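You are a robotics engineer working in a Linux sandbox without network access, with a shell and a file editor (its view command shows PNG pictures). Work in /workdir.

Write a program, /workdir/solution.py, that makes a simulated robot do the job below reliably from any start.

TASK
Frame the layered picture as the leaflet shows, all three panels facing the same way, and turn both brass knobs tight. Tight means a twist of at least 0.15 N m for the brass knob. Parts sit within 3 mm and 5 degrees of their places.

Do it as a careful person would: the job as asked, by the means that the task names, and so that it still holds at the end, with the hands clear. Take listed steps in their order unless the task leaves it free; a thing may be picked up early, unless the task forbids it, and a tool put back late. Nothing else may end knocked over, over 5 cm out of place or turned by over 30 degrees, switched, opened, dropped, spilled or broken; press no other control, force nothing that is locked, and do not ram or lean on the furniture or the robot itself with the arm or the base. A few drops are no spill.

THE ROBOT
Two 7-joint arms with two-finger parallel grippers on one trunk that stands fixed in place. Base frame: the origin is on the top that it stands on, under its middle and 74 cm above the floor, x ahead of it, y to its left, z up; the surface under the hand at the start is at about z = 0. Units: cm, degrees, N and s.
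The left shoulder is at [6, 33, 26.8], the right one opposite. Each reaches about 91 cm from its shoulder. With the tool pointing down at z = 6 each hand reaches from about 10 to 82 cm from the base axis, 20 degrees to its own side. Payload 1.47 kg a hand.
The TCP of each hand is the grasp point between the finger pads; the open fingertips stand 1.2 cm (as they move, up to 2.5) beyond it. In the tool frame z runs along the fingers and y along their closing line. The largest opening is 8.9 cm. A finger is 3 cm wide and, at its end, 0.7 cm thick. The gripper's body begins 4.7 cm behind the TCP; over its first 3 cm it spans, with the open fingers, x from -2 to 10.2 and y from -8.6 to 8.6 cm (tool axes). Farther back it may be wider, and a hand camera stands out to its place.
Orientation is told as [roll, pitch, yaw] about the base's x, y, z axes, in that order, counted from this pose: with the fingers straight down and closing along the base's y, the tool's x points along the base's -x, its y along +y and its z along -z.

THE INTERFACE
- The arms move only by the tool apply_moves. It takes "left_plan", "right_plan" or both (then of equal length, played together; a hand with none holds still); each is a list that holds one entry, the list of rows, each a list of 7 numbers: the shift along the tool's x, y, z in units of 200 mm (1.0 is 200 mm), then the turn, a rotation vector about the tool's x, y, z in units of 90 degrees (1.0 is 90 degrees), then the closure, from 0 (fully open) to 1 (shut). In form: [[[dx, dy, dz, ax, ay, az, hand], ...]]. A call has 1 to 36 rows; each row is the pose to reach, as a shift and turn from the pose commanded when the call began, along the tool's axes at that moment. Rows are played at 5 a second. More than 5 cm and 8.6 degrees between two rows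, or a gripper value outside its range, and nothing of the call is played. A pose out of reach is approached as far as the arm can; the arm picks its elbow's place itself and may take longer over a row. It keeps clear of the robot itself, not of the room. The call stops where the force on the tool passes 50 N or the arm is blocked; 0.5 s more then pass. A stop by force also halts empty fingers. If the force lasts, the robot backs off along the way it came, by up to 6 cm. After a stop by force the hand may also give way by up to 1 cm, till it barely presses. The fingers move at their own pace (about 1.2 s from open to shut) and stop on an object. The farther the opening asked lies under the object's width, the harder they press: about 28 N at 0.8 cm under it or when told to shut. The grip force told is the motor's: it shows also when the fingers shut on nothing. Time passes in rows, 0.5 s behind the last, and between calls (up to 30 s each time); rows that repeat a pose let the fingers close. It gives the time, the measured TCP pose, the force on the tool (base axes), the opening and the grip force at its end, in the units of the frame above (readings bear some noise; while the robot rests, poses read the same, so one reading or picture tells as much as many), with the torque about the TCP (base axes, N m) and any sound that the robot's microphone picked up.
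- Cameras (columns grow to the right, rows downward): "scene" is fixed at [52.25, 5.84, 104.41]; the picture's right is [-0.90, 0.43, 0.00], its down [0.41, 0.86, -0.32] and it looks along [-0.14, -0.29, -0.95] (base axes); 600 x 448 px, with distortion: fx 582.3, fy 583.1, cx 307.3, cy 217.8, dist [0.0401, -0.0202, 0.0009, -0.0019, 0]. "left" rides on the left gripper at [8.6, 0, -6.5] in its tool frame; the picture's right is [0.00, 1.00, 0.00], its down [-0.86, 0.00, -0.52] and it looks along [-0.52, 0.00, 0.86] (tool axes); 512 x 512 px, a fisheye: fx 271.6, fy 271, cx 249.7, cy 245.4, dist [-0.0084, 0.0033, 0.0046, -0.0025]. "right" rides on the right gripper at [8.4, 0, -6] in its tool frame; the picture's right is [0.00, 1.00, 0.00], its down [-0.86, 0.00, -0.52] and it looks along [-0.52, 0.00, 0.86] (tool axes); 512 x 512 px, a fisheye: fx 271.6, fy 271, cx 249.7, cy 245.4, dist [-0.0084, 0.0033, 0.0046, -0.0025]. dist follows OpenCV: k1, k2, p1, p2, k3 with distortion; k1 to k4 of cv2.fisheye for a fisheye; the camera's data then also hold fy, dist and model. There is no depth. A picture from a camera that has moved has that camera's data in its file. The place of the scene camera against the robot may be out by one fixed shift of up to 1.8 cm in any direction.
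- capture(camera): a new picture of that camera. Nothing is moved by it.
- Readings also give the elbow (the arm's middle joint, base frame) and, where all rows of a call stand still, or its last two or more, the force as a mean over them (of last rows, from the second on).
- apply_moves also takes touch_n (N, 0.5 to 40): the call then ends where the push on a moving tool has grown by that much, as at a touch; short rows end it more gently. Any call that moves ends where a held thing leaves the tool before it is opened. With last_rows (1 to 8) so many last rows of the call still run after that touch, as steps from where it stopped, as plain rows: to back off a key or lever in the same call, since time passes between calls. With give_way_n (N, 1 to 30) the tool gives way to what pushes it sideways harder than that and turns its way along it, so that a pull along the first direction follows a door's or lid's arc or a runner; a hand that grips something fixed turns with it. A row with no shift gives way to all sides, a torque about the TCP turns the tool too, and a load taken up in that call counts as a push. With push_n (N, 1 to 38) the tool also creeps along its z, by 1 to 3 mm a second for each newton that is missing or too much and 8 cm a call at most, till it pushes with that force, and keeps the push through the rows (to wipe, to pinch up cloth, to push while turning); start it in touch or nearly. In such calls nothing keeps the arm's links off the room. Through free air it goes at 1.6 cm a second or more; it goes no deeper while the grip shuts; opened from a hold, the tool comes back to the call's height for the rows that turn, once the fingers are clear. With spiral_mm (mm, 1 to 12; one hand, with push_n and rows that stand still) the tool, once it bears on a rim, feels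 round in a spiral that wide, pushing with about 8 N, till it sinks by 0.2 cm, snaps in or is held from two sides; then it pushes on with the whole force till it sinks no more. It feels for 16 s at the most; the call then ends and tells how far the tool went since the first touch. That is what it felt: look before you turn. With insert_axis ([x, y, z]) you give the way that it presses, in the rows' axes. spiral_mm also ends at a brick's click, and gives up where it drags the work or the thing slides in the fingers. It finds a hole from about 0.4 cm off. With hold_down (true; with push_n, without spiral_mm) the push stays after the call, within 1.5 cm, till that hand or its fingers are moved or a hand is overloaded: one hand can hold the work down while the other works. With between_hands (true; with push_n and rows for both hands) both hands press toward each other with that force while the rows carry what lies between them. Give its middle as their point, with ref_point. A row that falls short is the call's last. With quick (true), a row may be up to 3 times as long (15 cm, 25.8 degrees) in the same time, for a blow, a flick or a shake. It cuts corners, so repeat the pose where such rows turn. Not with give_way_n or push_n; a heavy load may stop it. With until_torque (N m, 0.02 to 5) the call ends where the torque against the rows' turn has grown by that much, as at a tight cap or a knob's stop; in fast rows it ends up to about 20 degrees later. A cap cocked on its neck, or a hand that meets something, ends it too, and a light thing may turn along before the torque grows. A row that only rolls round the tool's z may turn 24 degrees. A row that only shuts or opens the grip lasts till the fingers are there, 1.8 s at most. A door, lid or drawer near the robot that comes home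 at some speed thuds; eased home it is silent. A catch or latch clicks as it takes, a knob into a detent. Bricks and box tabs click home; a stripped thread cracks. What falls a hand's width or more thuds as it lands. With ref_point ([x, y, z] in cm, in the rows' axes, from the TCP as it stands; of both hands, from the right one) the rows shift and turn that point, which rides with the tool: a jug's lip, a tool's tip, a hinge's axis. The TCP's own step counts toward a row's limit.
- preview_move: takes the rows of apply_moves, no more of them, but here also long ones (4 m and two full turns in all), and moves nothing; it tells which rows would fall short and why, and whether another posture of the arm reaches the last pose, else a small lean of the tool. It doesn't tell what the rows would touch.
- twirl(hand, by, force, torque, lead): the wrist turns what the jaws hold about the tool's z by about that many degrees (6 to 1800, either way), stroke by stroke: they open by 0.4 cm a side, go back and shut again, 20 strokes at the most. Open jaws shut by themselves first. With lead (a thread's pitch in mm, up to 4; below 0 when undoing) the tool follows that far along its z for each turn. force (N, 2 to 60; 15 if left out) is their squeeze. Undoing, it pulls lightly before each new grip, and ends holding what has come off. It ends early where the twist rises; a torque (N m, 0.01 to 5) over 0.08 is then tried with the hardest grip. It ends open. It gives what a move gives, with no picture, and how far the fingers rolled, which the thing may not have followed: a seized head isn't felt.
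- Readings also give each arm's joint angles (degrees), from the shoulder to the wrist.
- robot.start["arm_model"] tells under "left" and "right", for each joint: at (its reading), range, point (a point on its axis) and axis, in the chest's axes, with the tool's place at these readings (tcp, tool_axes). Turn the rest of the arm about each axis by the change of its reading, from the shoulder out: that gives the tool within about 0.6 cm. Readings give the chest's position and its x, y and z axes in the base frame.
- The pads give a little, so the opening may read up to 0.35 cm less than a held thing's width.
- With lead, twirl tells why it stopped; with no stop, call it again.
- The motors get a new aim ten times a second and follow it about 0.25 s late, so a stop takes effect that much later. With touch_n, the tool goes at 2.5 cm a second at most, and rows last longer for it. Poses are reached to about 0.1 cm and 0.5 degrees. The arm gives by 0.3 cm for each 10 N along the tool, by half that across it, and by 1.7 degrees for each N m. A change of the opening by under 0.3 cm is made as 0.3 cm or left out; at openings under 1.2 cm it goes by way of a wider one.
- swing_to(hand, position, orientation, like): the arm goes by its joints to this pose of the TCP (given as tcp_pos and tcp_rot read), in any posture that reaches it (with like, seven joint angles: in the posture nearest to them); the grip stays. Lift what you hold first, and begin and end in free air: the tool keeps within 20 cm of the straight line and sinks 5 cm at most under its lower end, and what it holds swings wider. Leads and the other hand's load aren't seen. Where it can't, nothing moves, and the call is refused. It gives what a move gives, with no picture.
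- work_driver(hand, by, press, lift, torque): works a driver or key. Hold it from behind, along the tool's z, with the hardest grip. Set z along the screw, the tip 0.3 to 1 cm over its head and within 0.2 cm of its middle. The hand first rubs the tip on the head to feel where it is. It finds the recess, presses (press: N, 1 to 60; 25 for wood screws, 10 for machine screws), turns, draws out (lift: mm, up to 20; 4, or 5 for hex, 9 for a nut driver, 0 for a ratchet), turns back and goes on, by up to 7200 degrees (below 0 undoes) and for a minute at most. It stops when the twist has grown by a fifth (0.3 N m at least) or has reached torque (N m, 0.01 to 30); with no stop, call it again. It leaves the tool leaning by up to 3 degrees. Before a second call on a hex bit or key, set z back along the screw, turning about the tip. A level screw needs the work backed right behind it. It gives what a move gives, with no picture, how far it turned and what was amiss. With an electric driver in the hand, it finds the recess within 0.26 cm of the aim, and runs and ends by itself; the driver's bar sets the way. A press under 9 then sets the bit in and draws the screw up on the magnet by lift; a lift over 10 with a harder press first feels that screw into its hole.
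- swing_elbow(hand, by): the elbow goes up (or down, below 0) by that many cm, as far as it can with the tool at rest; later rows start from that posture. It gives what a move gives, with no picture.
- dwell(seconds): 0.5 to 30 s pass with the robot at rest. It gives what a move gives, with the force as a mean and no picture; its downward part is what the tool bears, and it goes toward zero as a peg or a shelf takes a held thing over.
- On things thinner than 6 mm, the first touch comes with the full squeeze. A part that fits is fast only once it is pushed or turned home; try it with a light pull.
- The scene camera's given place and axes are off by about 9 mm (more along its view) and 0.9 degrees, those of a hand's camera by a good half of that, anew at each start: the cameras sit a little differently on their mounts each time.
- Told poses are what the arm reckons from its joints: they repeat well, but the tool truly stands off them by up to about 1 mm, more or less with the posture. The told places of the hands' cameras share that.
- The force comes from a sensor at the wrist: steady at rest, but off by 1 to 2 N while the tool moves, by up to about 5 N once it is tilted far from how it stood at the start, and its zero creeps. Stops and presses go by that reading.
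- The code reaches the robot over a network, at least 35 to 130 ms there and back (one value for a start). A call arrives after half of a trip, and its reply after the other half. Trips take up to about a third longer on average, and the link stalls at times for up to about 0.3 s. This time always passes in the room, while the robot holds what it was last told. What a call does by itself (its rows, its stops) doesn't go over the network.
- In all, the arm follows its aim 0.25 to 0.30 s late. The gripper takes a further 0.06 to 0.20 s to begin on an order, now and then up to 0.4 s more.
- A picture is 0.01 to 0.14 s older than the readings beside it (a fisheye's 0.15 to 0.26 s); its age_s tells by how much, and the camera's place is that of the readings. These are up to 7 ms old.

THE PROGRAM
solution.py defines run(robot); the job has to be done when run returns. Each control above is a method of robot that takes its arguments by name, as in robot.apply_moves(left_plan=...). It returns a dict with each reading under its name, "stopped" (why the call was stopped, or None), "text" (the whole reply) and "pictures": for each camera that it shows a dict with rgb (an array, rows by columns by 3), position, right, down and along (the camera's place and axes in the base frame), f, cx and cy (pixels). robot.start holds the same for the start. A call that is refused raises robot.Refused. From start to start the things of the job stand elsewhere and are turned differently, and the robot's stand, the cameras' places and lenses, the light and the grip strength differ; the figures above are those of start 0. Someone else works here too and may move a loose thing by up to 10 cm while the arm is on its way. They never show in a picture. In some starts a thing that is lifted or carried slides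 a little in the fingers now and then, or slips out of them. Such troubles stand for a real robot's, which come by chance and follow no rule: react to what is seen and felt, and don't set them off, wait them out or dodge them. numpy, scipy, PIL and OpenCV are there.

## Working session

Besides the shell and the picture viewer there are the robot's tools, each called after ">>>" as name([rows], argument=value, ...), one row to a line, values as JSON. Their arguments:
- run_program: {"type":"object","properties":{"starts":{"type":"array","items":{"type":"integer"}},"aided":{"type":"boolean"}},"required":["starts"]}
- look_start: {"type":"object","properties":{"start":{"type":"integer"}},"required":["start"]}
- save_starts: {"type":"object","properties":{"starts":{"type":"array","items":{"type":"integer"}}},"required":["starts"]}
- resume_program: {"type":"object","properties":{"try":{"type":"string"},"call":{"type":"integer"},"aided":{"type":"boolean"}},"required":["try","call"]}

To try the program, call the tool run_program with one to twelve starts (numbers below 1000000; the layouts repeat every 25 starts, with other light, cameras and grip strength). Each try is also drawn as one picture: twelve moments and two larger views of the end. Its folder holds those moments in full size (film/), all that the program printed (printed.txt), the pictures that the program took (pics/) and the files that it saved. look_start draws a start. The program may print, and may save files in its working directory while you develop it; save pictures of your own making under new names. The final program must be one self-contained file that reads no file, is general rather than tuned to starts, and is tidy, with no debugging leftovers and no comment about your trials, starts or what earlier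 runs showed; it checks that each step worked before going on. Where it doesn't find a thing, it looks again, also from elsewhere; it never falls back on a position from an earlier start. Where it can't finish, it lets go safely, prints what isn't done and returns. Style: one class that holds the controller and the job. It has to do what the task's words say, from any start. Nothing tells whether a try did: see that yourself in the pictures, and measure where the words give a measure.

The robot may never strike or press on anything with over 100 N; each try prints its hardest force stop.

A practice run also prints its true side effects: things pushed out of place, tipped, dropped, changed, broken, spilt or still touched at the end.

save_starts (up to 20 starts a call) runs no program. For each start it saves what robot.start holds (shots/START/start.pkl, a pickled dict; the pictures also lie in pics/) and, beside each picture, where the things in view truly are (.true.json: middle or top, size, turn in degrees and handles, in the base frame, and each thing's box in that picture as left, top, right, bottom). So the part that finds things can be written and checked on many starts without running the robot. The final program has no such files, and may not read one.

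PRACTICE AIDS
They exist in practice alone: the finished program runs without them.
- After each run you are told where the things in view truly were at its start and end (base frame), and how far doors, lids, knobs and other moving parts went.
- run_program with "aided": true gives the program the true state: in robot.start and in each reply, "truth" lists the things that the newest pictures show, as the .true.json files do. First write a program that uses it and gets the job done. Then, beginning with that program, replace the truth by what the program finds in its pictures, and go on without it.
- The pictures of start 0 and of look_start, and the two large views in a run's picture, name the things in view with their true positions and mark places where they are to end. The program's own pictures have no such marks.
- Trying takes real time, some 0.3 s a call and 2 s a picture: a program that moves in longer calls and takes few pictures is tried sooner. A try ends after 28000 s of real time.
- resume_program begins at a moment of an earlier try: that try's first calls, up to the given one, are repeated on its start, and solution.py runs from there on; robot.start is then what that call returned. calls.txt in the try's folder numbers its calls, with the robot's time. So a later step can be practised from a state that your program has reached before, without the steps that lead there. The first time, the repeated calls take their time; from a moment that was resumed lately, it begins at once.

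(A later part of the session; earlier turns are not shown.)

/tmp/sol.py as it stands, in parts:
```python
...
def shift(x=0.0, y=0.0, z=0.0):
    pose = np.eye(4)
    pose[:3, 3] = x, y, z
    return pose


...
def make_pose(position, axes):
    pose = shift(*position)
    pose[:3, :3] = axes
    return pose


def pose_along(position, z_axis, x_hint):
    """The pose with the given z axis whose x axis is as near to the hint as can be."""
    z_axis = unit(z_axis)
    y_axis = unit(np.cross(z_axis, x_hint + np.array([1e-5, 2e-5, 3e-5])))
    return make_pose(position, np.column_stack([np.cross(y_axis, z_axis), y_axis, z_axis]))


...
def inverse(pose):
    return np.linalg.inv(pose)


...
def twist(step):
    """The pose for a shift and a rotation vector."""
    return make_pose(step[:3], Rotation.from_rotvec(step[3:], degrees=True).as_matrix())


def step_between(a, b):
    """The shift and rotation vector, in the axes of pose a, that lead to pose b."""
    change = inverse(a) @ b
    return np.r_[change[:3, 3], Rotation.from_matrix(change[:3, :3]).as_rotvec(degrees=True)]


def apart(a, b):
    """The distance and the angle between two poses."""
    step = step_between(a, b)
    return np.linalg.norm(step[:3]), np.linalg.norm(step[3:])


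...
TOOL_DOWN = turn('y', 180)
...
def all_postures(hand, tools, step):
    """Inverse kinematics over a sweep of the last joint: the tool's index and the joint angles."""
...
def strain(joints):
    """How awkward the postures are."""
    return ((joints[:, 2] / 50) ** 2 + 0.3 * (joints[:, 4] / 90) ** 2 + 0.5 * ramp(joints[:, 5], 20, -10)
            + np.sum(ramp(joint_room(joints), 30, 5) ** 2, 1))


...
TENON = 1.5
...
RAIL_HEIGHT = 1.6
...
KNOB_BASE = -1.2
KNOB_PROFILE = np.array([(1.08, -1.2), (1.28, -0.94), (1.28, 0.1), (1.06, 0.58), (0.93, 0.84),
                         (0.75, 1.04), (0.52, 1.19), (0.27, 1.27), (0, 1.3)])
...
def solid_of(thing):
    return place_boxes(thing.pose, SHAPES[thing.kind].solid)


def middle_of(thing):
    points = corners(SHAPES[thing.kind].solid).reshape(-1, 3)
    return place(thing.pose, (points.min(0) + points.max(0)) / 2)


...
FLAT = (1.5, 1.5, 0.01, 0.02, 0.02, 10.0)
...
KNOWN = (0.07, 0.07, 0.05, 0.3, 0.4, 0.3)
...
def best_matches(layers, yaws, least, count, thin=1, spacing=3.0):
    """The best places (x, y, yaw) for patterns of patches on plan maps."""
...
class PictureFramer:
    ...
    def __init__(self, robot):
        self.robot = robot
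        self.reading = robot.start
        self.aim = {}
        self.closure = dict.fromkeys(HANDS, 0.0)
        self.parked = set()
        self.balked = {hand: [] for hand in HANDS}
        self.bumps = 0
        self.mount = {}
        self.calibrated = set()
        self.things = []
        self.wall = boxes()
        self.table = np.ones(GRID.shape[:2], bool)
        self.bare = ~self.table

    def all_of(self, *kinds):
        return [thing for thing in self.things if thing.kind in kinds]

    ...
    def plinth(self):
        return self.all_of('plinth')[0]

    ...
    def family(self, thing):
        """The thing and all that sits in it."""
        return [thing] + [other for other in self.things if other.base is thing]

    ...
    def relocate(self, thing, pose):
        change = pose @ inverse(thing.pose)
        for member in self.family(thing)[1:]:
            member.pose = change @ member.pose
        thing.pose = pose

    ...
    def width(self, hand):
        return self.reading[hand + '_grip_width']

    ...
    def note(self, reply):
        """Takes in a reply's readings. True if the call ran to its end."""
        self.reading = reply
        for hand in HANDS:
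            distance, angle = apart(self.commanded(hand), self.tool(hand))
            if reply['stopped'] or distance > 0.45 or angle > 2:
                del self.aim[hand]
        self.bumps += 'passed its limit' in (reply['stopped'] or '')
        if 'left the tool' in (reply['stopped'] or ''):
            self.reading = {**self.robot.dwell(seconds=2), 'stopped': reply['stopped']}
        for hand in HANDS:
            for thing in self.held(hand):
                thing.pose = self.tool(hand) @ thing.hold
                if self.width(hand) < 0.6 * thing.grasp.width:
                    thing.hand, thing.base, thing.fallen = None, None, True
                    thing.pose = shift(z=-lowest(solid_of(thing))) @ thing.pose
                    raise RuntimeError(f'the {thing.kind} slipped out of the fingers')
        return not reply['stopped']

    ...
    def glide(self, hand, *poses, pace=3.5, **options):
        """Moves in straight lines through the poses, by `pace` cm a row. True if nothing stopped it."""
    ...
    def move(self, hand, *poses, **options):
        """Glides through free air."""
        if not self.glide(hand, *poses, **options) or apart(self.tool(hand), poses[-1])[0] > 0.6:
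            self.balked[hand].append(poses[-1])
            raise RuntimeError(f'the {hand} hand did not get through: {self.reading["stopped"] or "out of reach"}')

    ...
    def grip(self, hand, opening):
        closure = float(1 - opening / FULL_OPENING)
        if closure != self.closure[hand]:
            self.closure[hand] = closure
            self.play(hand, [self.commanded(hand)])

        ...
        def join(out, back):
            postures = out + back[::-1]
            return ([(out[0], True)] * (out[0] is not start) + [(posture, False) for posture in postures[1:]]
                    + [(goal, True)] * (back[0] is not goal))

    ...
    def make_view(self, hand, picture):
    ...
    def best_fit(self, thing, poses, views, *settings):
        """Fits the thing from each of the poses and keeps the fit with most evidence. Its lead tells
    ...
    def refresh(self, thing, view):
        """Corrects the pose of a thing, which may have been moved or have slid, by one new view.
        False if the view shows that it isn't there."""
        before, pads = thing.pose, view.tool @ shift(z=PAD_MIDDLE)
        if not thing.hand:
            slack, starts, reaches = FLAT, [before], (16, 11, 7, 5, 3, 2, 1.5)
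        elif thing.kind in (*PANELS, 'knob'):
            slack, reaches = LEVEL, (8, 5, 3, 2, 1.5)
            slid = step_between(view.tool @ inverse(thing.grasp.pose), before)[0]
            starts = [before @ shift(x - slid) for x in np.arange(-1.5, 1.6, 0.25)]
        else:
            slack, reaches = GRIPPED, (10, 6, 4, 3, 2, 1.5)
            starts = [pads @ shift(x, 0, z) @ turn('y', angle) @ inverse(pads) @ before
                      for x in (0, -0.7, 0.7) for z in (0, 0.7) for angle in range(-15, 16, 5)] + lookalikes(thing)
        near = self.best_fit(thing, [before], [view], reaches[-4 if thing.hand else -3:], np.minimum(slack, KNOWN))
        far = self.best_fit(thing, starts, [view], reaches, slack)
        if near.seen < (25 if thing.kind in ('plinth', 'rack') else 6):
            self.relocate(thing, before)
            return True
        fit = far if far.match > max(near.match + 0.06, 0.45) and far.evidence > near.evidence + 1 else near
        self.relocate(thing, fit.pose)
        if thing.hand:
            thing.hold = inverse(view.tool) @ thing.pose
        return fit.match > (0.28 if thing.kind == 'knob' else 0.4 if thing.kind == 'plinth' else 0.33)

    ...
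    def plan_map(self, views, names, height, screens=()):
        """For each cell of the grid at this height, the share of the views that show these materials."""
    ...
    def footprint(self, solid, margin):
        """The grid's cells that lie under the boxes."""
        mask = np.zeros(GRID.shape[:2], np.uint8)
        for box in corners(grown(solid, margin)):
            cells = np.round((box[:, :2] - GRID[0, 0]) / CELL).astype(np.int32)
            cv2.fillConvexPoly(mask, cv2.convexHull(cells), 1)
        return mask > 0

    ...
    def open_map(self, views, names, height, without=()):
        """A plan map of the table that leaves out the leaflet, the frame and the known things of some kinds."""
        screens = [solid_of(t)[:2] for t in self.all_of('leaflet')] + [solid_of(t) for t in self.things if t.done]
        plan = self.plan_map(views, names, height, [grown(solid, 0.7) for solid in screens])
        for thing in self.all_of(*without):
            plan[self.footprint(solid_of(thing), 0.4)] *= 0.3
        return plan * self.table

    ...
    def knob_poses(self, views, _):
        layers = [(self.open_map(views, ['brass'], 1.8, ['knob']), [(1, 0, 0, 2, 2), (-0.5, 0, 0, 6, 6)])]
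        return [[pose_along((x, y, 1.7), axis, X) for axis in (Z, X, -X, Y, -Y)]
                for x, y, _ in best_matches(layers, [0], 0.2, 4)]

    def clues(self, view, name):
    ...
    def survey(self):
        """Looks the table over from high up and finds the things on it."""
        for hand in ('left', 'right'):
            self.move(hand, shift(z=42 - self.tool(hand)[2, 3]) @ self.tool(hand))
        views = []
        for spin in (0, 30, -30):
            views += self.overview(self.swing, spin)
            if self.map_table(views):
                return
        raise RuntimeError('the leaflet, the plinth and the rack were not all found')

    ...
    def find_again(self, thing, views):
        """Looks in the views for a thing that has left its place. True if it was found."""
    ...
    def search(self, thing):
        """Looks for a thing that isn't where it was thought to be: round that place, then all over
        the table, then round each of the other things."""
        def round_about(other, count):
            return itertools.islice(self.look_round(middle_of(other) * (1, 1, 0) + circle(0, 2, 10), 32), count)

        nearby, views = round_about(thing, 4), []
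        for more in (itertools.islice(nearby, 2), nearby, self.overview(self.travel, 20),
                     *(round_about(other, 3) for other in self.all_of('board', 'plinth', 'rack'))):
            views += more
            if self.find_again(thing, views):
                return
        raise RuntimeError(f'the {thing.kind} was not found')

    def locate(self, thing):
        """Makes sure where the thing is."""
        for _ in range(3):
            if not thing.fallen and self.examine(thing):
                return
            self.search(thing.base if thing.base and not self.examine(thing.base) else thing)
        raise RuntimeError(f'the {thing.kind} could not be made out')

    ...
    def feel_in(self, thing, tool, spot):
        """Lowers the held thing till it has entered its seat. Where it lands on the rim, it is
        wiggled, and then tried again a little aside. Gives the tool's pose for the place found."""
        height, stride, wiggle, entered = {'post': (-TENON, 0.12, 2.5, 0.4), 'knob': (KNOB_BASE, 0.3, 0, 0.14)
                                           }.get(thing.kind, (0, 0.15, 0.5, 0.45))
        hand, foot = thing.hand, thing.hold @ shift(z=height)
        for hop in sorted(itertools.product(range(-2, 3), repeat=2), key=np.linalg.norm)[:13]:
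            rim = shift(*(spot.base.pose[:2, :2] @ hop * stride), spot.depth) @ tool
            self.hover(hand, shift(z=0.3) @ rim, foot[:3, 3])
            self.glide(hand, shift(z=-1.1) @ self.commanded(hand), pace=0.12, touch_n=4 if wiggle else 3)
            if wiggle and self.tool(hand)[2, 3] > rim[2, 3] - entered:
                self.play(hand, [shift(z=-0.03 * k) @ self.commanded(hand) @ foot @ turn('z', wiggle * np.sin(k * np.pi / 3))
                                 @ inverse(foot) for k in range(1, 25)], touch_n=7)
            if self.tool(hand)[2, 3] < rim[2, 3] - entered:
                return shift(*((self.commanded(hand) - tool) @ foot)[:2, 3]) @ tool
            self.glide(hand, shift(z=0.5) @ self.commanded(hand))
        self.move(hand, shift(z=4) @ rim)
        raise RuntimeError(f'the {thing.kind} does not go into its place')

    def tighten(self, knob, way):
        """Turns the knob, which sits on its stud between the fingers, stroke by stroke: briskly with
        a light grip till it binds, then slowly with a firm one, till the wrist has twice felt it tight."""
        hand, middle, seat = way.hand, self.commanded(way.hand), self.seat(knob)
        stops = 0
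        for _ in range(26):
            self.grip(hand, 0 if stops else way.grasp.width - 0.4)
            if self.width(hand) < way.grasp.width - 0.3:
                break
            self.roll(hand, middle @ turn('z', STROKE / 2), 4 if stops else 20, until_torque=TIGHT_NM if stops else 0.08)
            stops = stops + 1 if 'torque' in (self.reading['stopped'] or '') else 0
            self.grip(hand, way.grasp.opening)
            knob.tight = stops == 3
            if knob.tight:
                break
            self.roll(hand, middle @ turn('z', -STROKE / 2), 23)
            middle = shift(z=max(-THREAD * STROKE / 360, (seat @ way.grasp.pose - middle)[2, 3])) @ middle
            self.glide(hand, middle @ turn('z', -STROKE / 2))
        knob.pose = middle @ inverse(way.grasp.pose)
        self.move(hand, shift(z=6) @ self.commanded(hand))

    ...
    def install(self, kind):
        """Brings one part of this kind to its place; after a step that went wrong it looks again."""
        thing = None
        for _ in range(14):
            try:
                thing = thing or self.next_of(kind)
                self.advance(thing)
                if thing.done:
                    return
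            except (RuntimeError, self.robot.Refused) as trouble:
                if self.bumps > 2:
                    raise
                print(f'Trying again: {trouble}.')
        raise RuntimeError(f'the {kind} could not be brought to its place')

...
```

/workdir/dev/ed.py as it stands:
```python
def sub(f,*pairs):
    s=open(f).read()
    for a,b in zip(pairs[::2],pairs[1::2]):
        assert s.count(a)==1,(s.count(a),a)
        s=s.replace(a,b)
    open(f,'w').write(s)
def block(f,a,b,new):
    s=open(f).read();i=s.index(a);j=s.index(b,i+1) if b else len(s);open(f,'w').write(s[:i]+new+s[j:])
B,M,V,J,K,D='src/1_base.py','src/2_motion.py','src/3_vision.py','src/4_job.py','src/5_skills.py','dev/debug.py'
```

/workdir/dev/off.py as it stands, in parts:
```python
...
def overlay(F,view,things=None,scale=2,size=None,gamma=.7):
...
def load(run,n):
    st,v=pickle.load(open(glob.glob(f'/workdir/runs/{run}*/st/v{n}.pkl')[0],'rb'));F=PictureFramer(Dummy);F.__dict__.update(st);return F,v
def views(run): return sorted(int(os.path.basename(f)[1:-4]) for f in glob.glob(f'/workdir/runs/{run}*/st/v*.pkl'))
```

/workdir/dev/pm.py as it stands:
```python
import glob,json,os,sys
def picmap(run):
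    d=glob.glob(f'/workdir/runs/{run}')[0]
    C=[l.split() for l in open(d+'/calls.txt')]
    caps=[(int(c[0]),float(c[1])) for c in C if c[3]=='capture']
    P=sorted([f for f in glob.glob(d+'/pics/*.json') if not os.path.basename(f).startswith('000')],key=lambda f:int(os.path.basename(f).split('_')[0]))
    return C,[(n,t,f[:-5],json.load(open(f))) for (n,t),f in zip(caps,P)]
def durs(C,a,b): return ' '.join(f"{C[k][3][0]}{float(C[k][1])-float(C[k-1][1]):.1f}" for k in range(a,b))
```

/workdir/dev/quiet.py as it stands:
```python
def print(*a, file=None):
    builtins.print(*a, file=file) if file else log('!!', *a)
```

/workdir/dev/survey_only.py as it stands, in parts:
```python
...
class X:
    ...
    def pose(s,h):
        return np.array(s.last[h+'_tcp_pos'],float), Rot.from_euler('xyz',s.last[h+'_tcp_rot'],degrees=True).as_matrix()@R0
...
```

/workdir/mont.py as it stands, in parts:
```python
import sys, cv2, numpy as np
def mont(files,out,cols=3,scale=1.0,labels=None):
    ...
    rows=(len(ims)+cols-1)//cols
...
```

View /workdir/v/a.png

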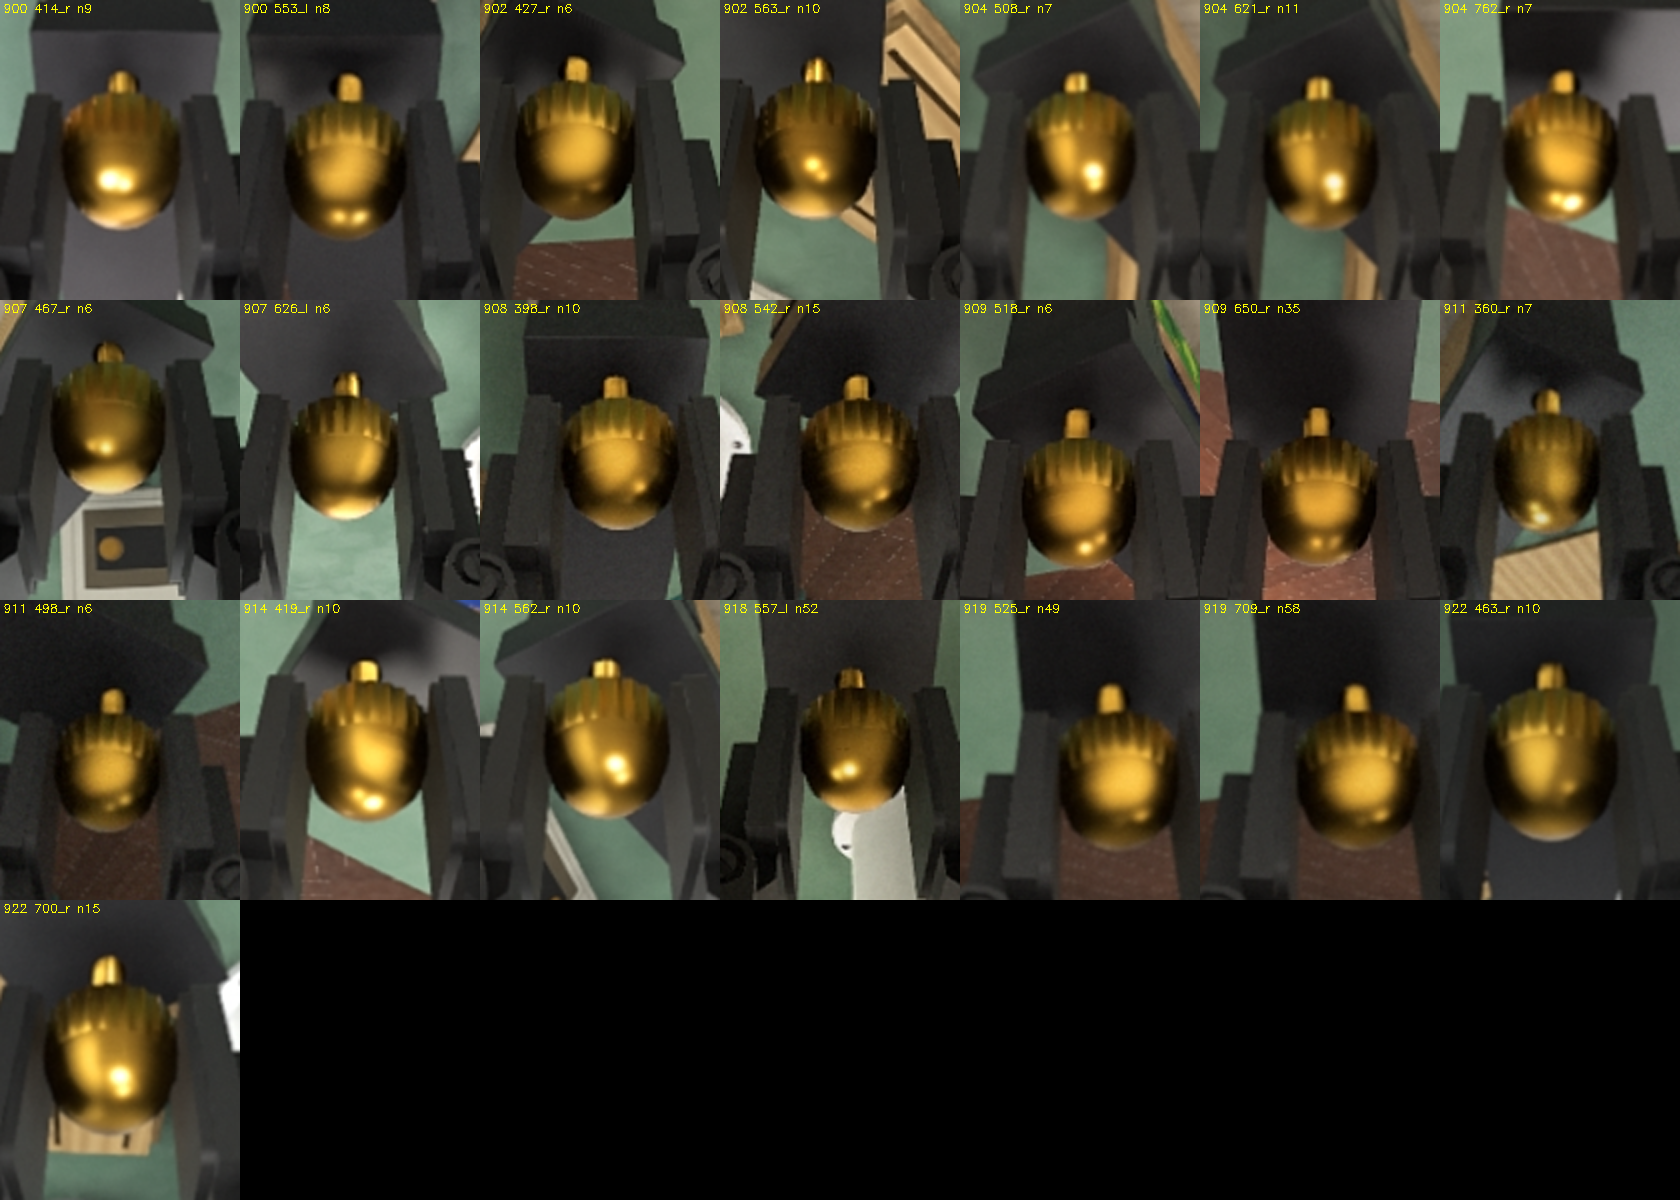

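```bash
cd /workdir && python3 - <<'E'
import glob,re,os
for d in sorted(glob.glob('runs/03[5-9]_*')):
    if not os.path.exists(d+'/log.txt'): continue
    C={int(l.split()[0]):float(l.split()[1]) for l in open(d+'/calls.txt')}
    L=open(d+'/log.txt').read().split('\n');out=[]
    for i,l in enumerate(L):
        if re.match(r' #\d+ put knob final=True',l):
            o=[]
            for m in L[i+1:i+140]:
                if 'until_torque' in m or re.match(r' #\d+ (examine|put|pick|find)|!!',m): break
                g=re.match(r"   #(\d+) t\d+ apply . \{'touch_n': 3\} p\[(.*?)\] F\[(.*?)\] w\S+ *(.*)",m)
                if g:
                    n=int(g[1]);r=re.search(r'row (\d+)',g[4])
                    o.append(f"{float(g[2].split()[2]):.2f}/r{r[1] if r else '-'}/{C.get(n,0)-C.get(n-1,0):.1f}s/F{g[3].split()[2]}")
            if o: out.append(' '.join(o))
    if out: print(os.path.basename(d)[:3],d[-3:],' || '.join(out))
E
```

```text
035 602 20.30/r10/2.8s/F0.5 || 20.38/r9/2.4s/F0.3
035 604 20.30/r9/2.4s/F0.3 || 20.40/r8/2.2s/F0.4
035 607 20.24/r10/2.6s/F0.7 || 20.24/r10/2.7s/F0.8
035 608 20.43/r8/2.2s/F0.2 || 20.34/r9/2.4s/F-0.1
035 609 20.32/r9/2.5s/F0.5 || 20.69/r5/1.7s/F0.3 20.70/r6/1.8s/F0.2 20.72/r5/1.7s/F0.4 20.69/r5/1.7s/F0.4 20.70/r6/1.8s/F0.6 20.71/r5/1.6s/F0.4 20.69/r6/1.8s/F0.6 20.72/r5/1.6s/F0.4 20.70/r5/1.6s/F0.7 20.72/r6/1.7s/F0.3 20.71/r5/1.5s/F0.3 20.68/r6/1.8s/F0.6 20.31/r8/2.3s/F0.4
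035 611 20.34/r9/2.3s/F-0.1 || 20.44/r8/2.2s/F0.3
035 613 20.34/r7/2.1s/F0.5 || 20.45/r8/2.3s/F0.8
035 614 20.48/r8/2.2s/F0.3 || 20.40/r9/2.4s/F0.4
035 615 20.36/r8/2.2s/F-0.2 || 20.44/r8/2.3s/F0.
035 618 20.47/r8/2.3s/F0.4 || 20.36/r9/2.4s/F0.6
035 623 20.40/r10/2.5s/F0.4 || 20.37/r9/2.3s/F0.5
039 800 20.42/r9/2.4s/F0.3 || 20.27/r10/2.7s/F0.2
039 801 20.36/r8/2.2s/F0.5 || 20.41/r9/2.4s/F0.5
039 803 20.33/r9/2.4s/F0.8 || 20.29/r9/2.4s/F0.2
039 805 20.38/r9/2.5s/F-0.7 || 20.44/r8/2.3s/F-0.7
039 806 20.28/r10/2.5s/F0.6 || 20.38/r10/2.5s/F0.6
039 810 20.35/r9/2.2s/F0.6 || 20.32/r9/2.4s/F0.3
039 812 20.37/r9/2.4s/F0.7 || 20.42/r9/2.4s/F0.2
039 816 20.31/r9/2.4s/F0.2 || 20.35/r7/2.0s/F0.4
039 817 20.35/r9/2.4s/F-0.1 || 20.32/r9/2.5s/F-0.5
039 819 20.26/r8/2.2s/F0.2
039 821 20.69/r6/1.9s/F-0.1 20.28/r10/2.6s/F-0.3 || 20.15/r10/2.6s/F0.6
```

```bash
cd /workdir && grep -n -A32 -m1 "put knob final=True" runs/039_start821/log.txt | cut -c1-170 | grep -v "^[0-9]*-       torque"
```

```text
391: #365 put knob final=True cost0.9 lean0 [63. 17.  2. 90. -1. 72. 30.]
392-   #366 t628 apply l  p[ 47.16 -11.99  19.48] F[ 0.8  0.3 -1.3] w2.6  
393-         held err[-0.04  0.05 -0.05] tilt 0.0/0
394-   #367 t629 swing l  p[ 29.8  -18.09  25.37] F[ 1.1  0.3 -1.4] w2.6  
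395-         held err[-0.06  0.03 -0.06] tilt 0.1/0
396-         held err[ 0.    0.09 -0.04] tilt 0.2/0
397-  #369 refresh knob True m0.52 seen11 [ 0.    0.02  0.    0.    0.   -0.  ] err[-0.02  0.07 -0.04] tilt 0.2/0
398-  #369 refresh plinth True m0.54 seen89 [ 0.03 -0.07  0.    0.   -0.   -0.11] err[0.02 0.03 0.02] tilt 0.0/0
399-   #370 t632 apply l  p[ 29.77 -17.98  21.41] F[ 0.7  0.4 -1.3] w2.6  
400-         held err[-0.01  0.02 -0.12] tilt 0.2/0
401-         held err[-0.01  0.04 -0.1 ] tilt 0.2/0
402-  #372 refresh knob True m0.46 seen11 [ 0.04 -0.    0.   -0.01  0.   -0.  ] err[-0.04  0.07 -0.1 ] tilt 0.2/0
403-  #372 refresh plinth True m0.84 seen44 [ 0.69 -0.    0.    0.    0.   -0.04] err[-0.54  0.44  0.02] tilt 0.0/0
404-   #373 t634 apply l  p[ 29.23 -17.59  21.48] F[ 0.8  0.1 -1.4] w2.6  
405-         held err[-0.08  0.14 -0.05] tilt 0.2/0
406-   #374 t635 apply l  p[ 29.24 -17.62  20.96] F[ 0.7  0.3 -1.3] w2.6  
407-         held err[-0.07  0.11 -0.07] tilt 0.2/0
408-   #375 t637 apply l {'touch_n': 3} p[ 29.29 -17.67  20.69] F[ 0.6  0.5 -0.1] w2.6  STOP stopped in row 6 (left hand): touch
409-         held err[-0.02  0.06 -0.04] tilt 0.2/0
410-   #376 t638 apply l  p[ 29.24 -17.63  21.12] F[ 0.6  0.3 -1.4] w2.6  
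411-         held err[-0.07  0.1  -0.11] tilt 0.3/0
412-   #377 t639 apply l  p[ 29.35 -17.75  21.03] F[ 0.7  0.3 -1.2] w2.6  
413-         held err[-0.06  0.07 -0.1 ] tilt 0.4/0
414-   #378 t640 apply l  p[ 29.54 -17.69  21.03] F[ 0.7  0.4 -1.3] w2.6  
415-         held err[-0.07  0.13 -0.1 ] tilt 0.4/0
416-   #379 t640 apply l  p[ 29.49 -17.78  20.98] F[ 1.   0.4 -1.2] w2.6  
417-         held err[-0.03  0.14 -0.05] tilt 0.2/0
418-   #380 t643 apply l {'touch_n': 3} p[ 29.47 -17.76  20.28] F[ 1.   0.3 -0.3] w2.6  STOP stopped in row 10 (left hand): touch
419-         held err[-0.04  0.16 -0.05] tilt 0.3/1
420-   #381 t644 apply l  p[ 29.48 -17.77  20.28] F[0.9 0.3 1.6] w2.6  
421-   #382 t645 apply l  p[ 29.49 -17.78  20.28] F[0.9 0.4 1.9] w2.6  
422-   #383 t647 apply l {'until_torque': 0.08} p[ 29.5  -17.75  20.25] F[0.9 0.  0.2] w2.6  
```

```bash
cd /workdir && grep -h -E "refresh (plinth|rack)" runs/03[0-9]_*/log.txt | wc -l; for d in runs/03[4-9]_*; do grep -E "refresh (plinth|rack)" $d/log.txt | python3 -c "
import sys,re
for l in sys.stdin:
    v=[float(x) for x in re.search(r'\[(.*?)\]',l)[1].split()]
    if max(abs(v[0]),abs(v[1]))>0.18 or abs(v[5])>.7: print('$d'[5:],re.sub(' +',' ',l.strip())[:130])
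"; done | head -40
cat > t.py <<'E'
exec(open('dev/off.py').read())
F,v=load('039_start821',372);t=F.plinth;b=t.pose
near=F.best_fit(t,[b],[v],(3,2,1.5),np.minimum(FLAT,KNOWN));a=overlay(F,v,F.family(t),1.6,(800,760));print(near.match,near.seen,near.evidence)
far=F.best_fit(t,[b],[v],(16,11,7,5,3,2,1.5),FLAT);c=overlay(F,v,F.family(t),1.6,(800,760));print(far.match,far.seen,far.evidence,step_between(b,far.pose))
mont([a,c],'v/a.png',2)
E
python3 t.py; cat runs/041_start915/pics/000_left.json
```

```text
954
034_start503 #94 refresh plinth True m0.90 seen89 [-0.07 0.21 -0. 0. 0. 0.11] err[ 0. -0.01 -0.02] tilt 0.0/0
034_start516 #105 refresh plinth True m0.88 seen60 [-0.31 -0.05 -0. 0. -0. -0.01] err[ 0.01 -0.42 0. ] tilt 0.0/0
035_start609 #126 refresh rack True m0.60 seen272 [ 0.11 0.29 -0.02 0. -0.03 -0.14]
035_start609 #419 refresh plinth True m0.88 seen39 [-0.58 0.03 -0. -0. 0. 0.12]
039_start805 #73 refresh plinth True m0.71 seen26 [-0.25 0.01 -0. 0. -0. -0.03] err[-0.13 -0.14 -0. ] tilt 0.0/0
039_start816 #185 refresh rack True m0.62 seen212 [-0.19 -0.07 0.01 0. 0. -0.21] err[0.08 0.03 0.01] tilt 0.0/0
039_start821 #372 refresh plinth True m0.84 seen44 [ 0.69 -0. 0. 0. 0. -0.04] err[-0.54 0.44 0.02] tilt 0.0/0
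039_start821 #500 refresh plinth True m0.65 seen111 [-0.36 0.06 0. -0.01 -0. 0.4 ] err[-0.05 -0.09 0.02] tilt 0.0/0
039_start822 #154 refresh plinth True m0.81 seen91 [ 0.03 0.19 -0. 0. 0. -0.15] err[-0.05 -0.1 0. ] tilt 0.0/0
0.7040533296460174 49.4036763819439 18.19558944942757
0.8272363696082845 44.64174134659282 22.131898942848284 [ 0.69 -0.    0.    0.    0.   -0.04]
{"position": [43.47, -6.07, 31.99], "right": [-0.0003, 1.0, 0.0019], "down": [0.8563, -0.0007, 0.5165], "along": [0.5165, 0.0019, -0.8563], "f": 271.6, "cx": 249.7, "cy": 245.4, "fy": 271.0, "dist": [-0.0084, 0.0033, 0.0046, -0.0025], "model": "fisheye", "age_s": 0.208}
```

View /workdir/v/a.png

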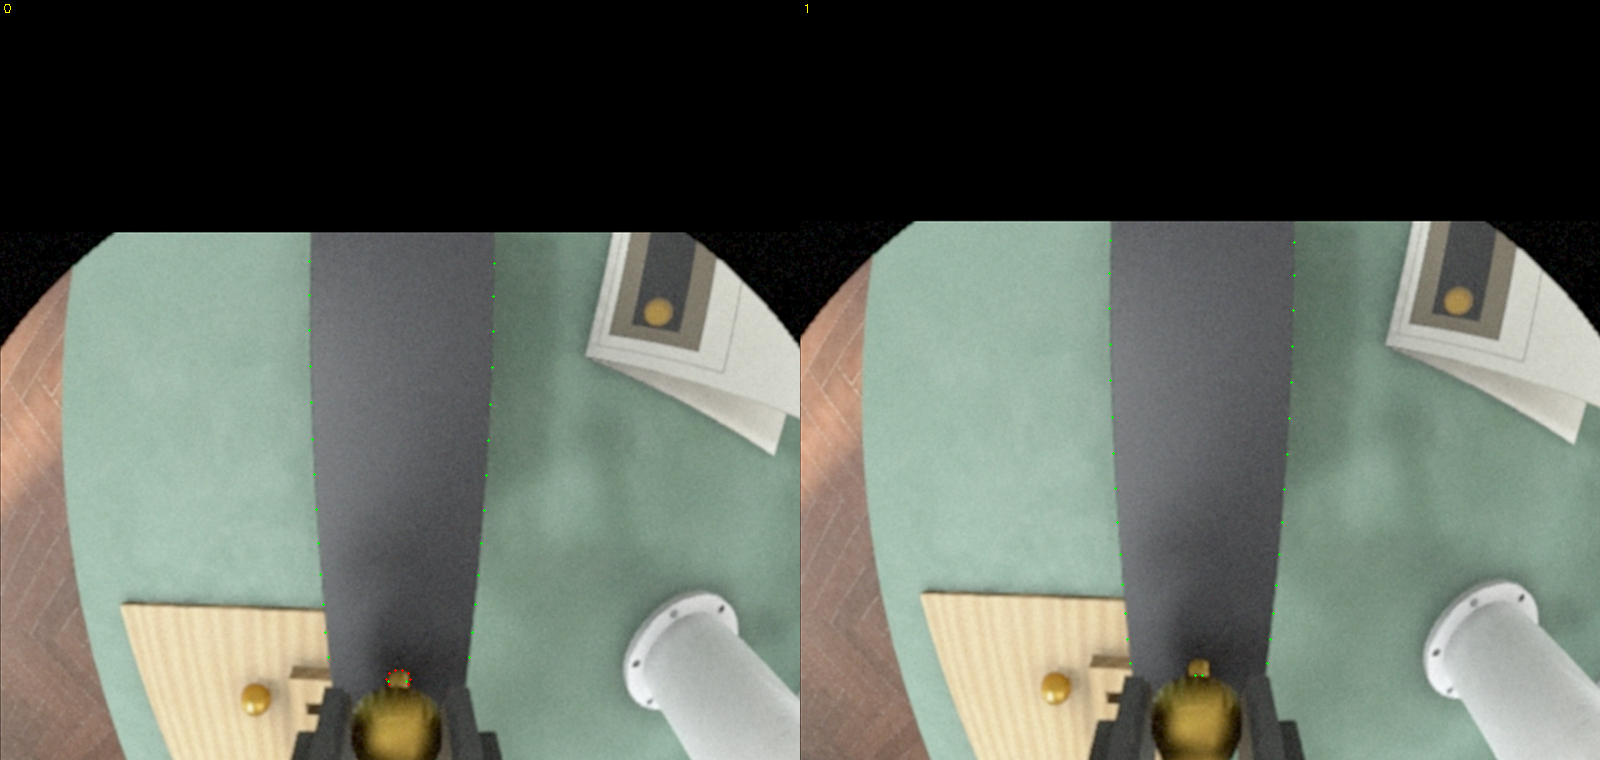

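```bash
cd /workdir && cat > t.py <<'E'
exec(open('dev/off.py').read())
import re
for d in sorted(glob.glob('runs/'+sys.argv[1])):
    for l in open(d+'/log.txt'):
        m=re.match(r'  #(\d+) refresh (plinth|rack) (\w+) m\S+ seen\d+ \[(.*?)\] *(err\[(.*?)\])?',l)
        if not m or not os.path.exists(d+f'/st/v{m[1]}.pkl'): continue
        st=np.array(m[4].split(),float)
        if np.abs(st[:2]).max()<.09 and abs(st[5])<.35: continue
        F,v=load(os.path.basename(d),m[1]);t=F.all_of(m[2])[0];b=t.pose
        true=None if not m[6] else (b@twist(st))[:2,3]-np.array(m[6].split(),float)[:2]
        near=F.best_fit(t,[b],[v],(3,2,1.5),np.minimum(FLAT,KNOWN));far=F.best_fit(t,[b],[v],(16,11,7,5,3,2,1.5),FLAT)
        if near.seen>=25 and far.match>max(near.match+.06,.45) and far.evidence>near.evidence+1:
            print(d[5:8],d[-3:],m[1],m[2],f'near m{near.match:.2f} s{near.seen:.0f} far m{far.match:.2f} s{far.seen:.0f} gain{far.evidence-near.evidence:.1f} d{apart(near.pose,far.pose)[0]:.2f}',
              '' if true is None else f'err near {np.linalg.norm(near.pose[:2,3]-true):.2f} far {np.linalg.norm(far.pose[:2,3]-true):.2f}',flush=True)
E
(OMP_NUM_THREADS=1 timeout 200 python3 t.py '03[0-4]_*' > /tmp/o1 2>&1 & OMP_NUM_THREADS=1 timeout 200 python3 t.py '03[5-9]_*' > /tmp/o2 2>&1; wait); cat /tmp/o1 /tmp/o2 | tail -40
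```

```text
033 516 131 rack near m0.52 s258 far m0.71 s257 gain48.9 d0.03 err near 0.03 far 0.06
033 521 387 plinth near m0.70 s49 far m0.82 s44 gain3.3 d0.61 err near 0.07 far 0.60
033 521 519 plinth near m0.43 s119 far m0.61 s124 gain22.8 d0.35 err near 0.34 far 0.02
035 609 126 rack near m0.22 s271 far m0.59 s275 gain101.5 d0.30 
035 609 419 plinth near m0.71 s46 far m0.88 s39 gain3.8 d0.58 
039 800 432 plinth near m0.47 s87 far m0.57 s85 gain8.0 d0.04 err near 0.12 far 0.08
039 805 73 plinth near m0.64 s26 far m0.72 s26 gain1.9 d0.34 err near 0.16 far 0.19
039 819 166 rack near m0.51 s256 far m0.65 s255 gain34.6 d0.02 err near 0.04 far 0.05
039 821 372 plinth near m0.70 s49 far m0.83 s45 gain3.9 d0.69 err near 0.05 far 0.70
039 821 500 plinth near m0.49 s116 far m0.63 s117 gain16.6 d0.14 err near 0.16 far 0.10
039 822 154 plinth near m0.51 s95 far m0.81 s91 gain24.2 d0.09 err near 0.03 far 0.12
```

```bash
cd /workdir && python3 - <<'E'
exec(open('/workdir/dev/ed.py').read())
sub(V,'''        if near.seen < (25 if thing.kind in ('plinth', 'rack') else 6):
            self.relocate(thing, before)
            return True
        fit = far if far.match > max(near.match + 0.06, 0.45) and far.evidence > near.evidence + 1 else near
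''','''        large = thing.kind in ('plinth', 'rack')
        if near.seen < (25 if large else 6):
            self.relocate(thing, before)
            return True
        # A fit can slide along edges whose ends are out of sight, so a long move takes strong evidence.
        proof = 1 + large * min(25 * apart(near.pose, far.pose)[0], 12)
        fit = far if far.match > max(near.match + 0.06, 0.45) and far.evidence > near.evidence + proof else near
''','''        layers = [(self.open_map(views, ['brass'], 1.8, ['knob']), [(1, 0, 0, 2, 2), (-0.5, 0, 0, 6, 6)])]
        return [[pose_along((x, y, 1.7), axis, X) for axis in (Z, X, -X, Y, -Y)]
                for x, y, _ in best_matches(layers, [0], 0.2, 4)]
''','''        levels = [(1.7, self.open_map(views, ['brass'], 1.8, ['knob']))]
        for rail in self.all_of('rail'):
            z = rail.pose[2, 3] + RAIL_HEIGHT / 2 - KNOB_BASE
            levels.append((z, self.plan_map(views, ['brass'], z) * self.footprint(solid_of(rail), 0)))
        return [[pose_along((x, y, z), axis, X) for axis in (Z, X, -X, Y, -Y)] for z, plan in levels
                for x, y, _ in best_matches([(plan, [(1, 0, 0, 2, 2), (-0.5, 0, 0, 6, 6)])], [0], 0.2, 4)]
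''')
sub(J,'''            self.move(hand, shift(z=42 - self.tool(hand)[2, 3]) @ self.tool(hand))
''','''            self.glide(hand, shift(z=42 - self.tool(hand)[2, 3]) @ self.tool(hand))
''','''                return
        raise RuntimeError(f'the {thing.kind} was not found')
''','''                return
        self.setbacks += 1
        raise RuntimeError(f'the {thing.kind} was not found')
''')
sub(M,'self.bumps = 0','self.setbacks = 0','self.bumps +=','self.setbacks +=')
sub(K,'if self.bumps > 2','if self.setbacks > 2',
'''"""Brings one part of this kind to its place; after a step that went wrong it looks again."""''',
'''"""Brings one part of this kind to its place; after a step that went wrong it looks again.
        It gives up at the third hard knock or fruitless search."""''',
'''        height, stride, wiggle, entered = {'post': (-TENON, 0.12, 2.5, 0.4), 'knob': (KNOB_BASE, 0.3, 0, 0.14)
                                           }.get(thing.kind, (0, 0.15, 0.5, 0.45))
        hand, foot = thing.hand, thing.hold @ shift(z=height)
        for hop in sorted(itertools.product(range(-2, 3), repeat=2), key=np.linalg.norm)[:13]:
''','''        height, stride, hops, wiggle, entered = ENTRY.get(thing.kind, ENTRY['rail'])
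        hand, foot = thing.hand, thing.hold @ shift(z=height)
        for hop in sorted(itertools.product(range(-2, 3), repeat=2), key=np.linalg.norm)[:hops]:
''','''            if self.tool(hand)[2, 3] < rim[2, 3] - entered:
                return''','''            sunk = rim[2, 3] - self.tool(hand)[2, 3]
            if thing.kind == 'knob' and sunk > 0.7:
                break  # The thread would have stopped it sooner: it is beside its stud.
            if sunk > entered:
                return''','''        self.move(hand, shift(z=4) @ rim)
''','''        self.move(hand, shift(z=4) @ rim)
        self.locate(spot.base)
''','''            if self.width(hand) < way.grasp.width - 0.3:
                break
''','''            if self.width(hand) < way.grasp.width - 0.3:
                self.grip(hand, way.grasp.opening)
                break
''')
sub(B,'''KNOB_PROFILE = np''','''# How a part is felt into its seat: the height of its foot, the stride and number of the tries,
# the wiggle, and how far it must sink.
ENTRY = {'post': (-TENON, 0.12, 13, 2.5, 0.4), 'rail': (0, 0.15, 13, 0.5, 0.45), 'knob': (KNOB_BASE, 0.3, 5, 0, 0.14)}
KNOB_PROFILE = np''')
E
cat > t.py <<'E'
exec(open('dev/off.py').read());exec(open('dev/pm.py').read())
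n=[k for k in views('035_start618')]
for k in n:
    F,v=load('035_start618',k)
    if sum(t.done for t in F.things)==6: break
print([(t.kind,middle_of(t)) for t in F.things if t.kind in('plinth','knob')])
C,P=picmap('041_start918');V=[]
for c,t,f,j in P:
    if c>560 and len(V)<6:
        h='left' if 'left' in f else 'right'
        j['rgb']=cv2.imread(f+'.png')[:,:,::-1].copy()
        cam=make_pose(j['position'],Rotation.from_matrix(np.column_stack([j[a] for a in('right','down','along')])).as_matrix())
        tool=cam@inverse(F.mount[h]);F.reading=dict(F.reading)
        F.reading[h+'_tcp_pos']=tool[:3,3];F.reading[h+'_tcp_rot']=Rotation.from_matrix((tool@TOOL_DOWN)[:3,:3]).as_euler('xyz',degrees=True)
        i,q=all_postures(h,tool[None],8);F.reading[h+'_joint angles']=q[strain(q).argmin()]
        V.append(F.make_view(h,j));print(c,h,j['position'])
F.calibrated=set()
F.relocate(F.plinth,shift(*(np.array([42.7,-22.3])-F.plinth.pose[:2,3]))@F.plinth.pose)
k=min(F.all_of('knob'),key=lambda t:t.pose[0,3])
t0=time.time();print(F.find_again(k,V[2:4]),middle_of(k),k.pose[:3,2],time.time()-t0)
mont([overlay(F,v,[k],2,(400,400)) for v in V],'v/a.png',3)
E
python3 t.py
```

```text
[('plinth', array([ 42.94, -22.24,   1.4 ])), ('knob', array([24.05,  1.6 ,  1.96])), ('knob', array([5.37, 7.78, 1.38]))]
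579 left [34.1, -21.14, 33.54]
584 left [42.58, -18.8, 28.44]
590 right [52.31, -29.66, 24.28]
595 right [51.17, -5.08, 18.13]
600 right [38.58, -20.06, 32.22]
604 right [19.36, -3.24, 21.3]
True [25.86  0.65  1.59] [-0.    0.01  1.  ] 0.5016770362854004
```

View /workdir/v/a.png

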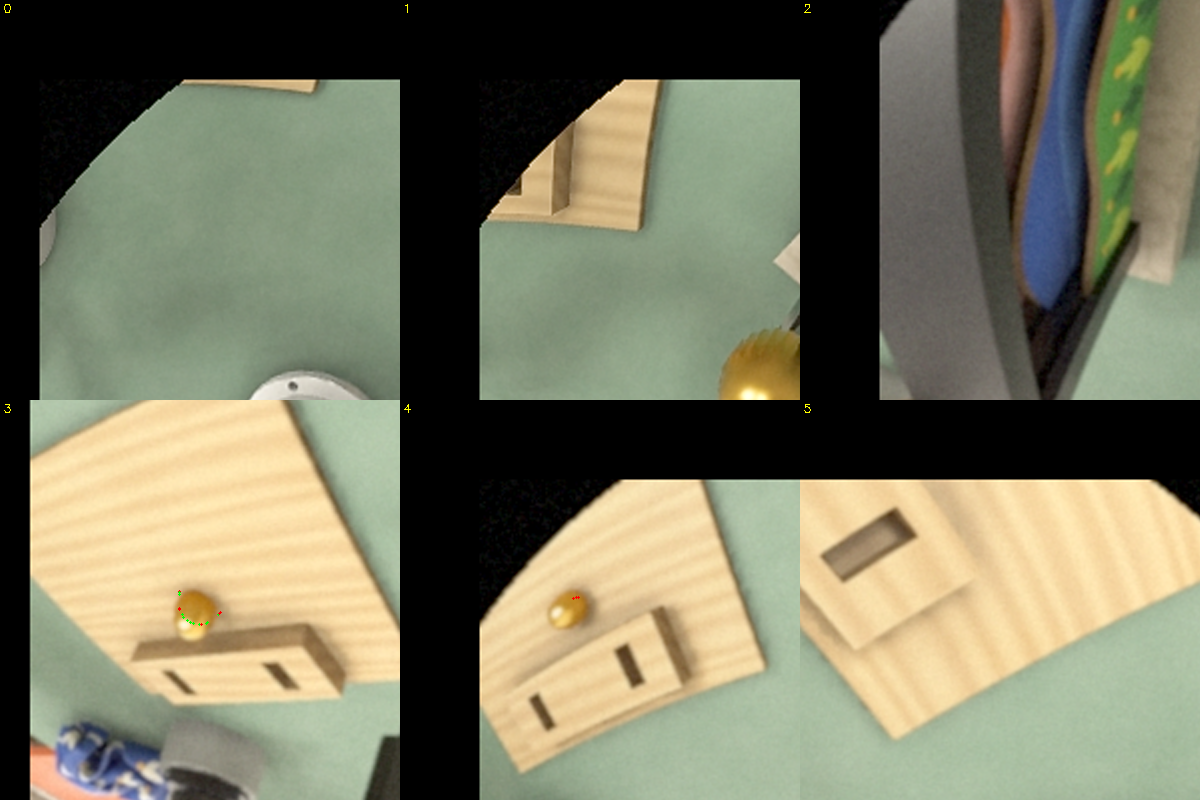

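```bash
cd /workdir && python3 - <<'E'
s=open('t.py').read().replace('len(V)<6','len(V)<15').replace(";print(c,h,j['position'])","")
s=s[:s.index('t0=time')]+'''
p=k.pose
for m in (4,6,15):
    k.pose=p
    print(m,[ps[0][:3,3] for ps in F.knob_poses(V[2:m],0)])
    print(F.find_again(k,V[2:m]),middle_of(k),k.pose[:3,2])
'''
open('t.py','w').write(s)
E
python3 t.py
```

```text
[('plinth', array([ 42.94, -22.24,   1.4 ])), ('knob', array([24.05,  1.6 ,  1.96])), ('knob', array([5.37, 7.78, 1.38]))]
4 [array([26. ,  0.5,  1.7]), array([-18. ,   1. ,   1.7]), array([ 36. , -23. ,  18.1])]
True [25.86  0.65  1.59] [-0.    0.01  1.  ]
6 [array([26. ,  0.5,  1.7]), array([-18. ,   1. ,   1.7]), array([ 34.5, -22. ,  18.1])]
True [ 34.19 -21.75  17.54] [0.04 0.01 1.  ]
15 [array([16.5, 42. ,  1.7]), array([-15. ,  33. ,   1.7]), array([ 34.5, -22. ,  18.1]), array([ 40.5, -21.5,  18.1])]
True [ 34.26 -21.73  17.74] [0.   0.05 1.  ]
```

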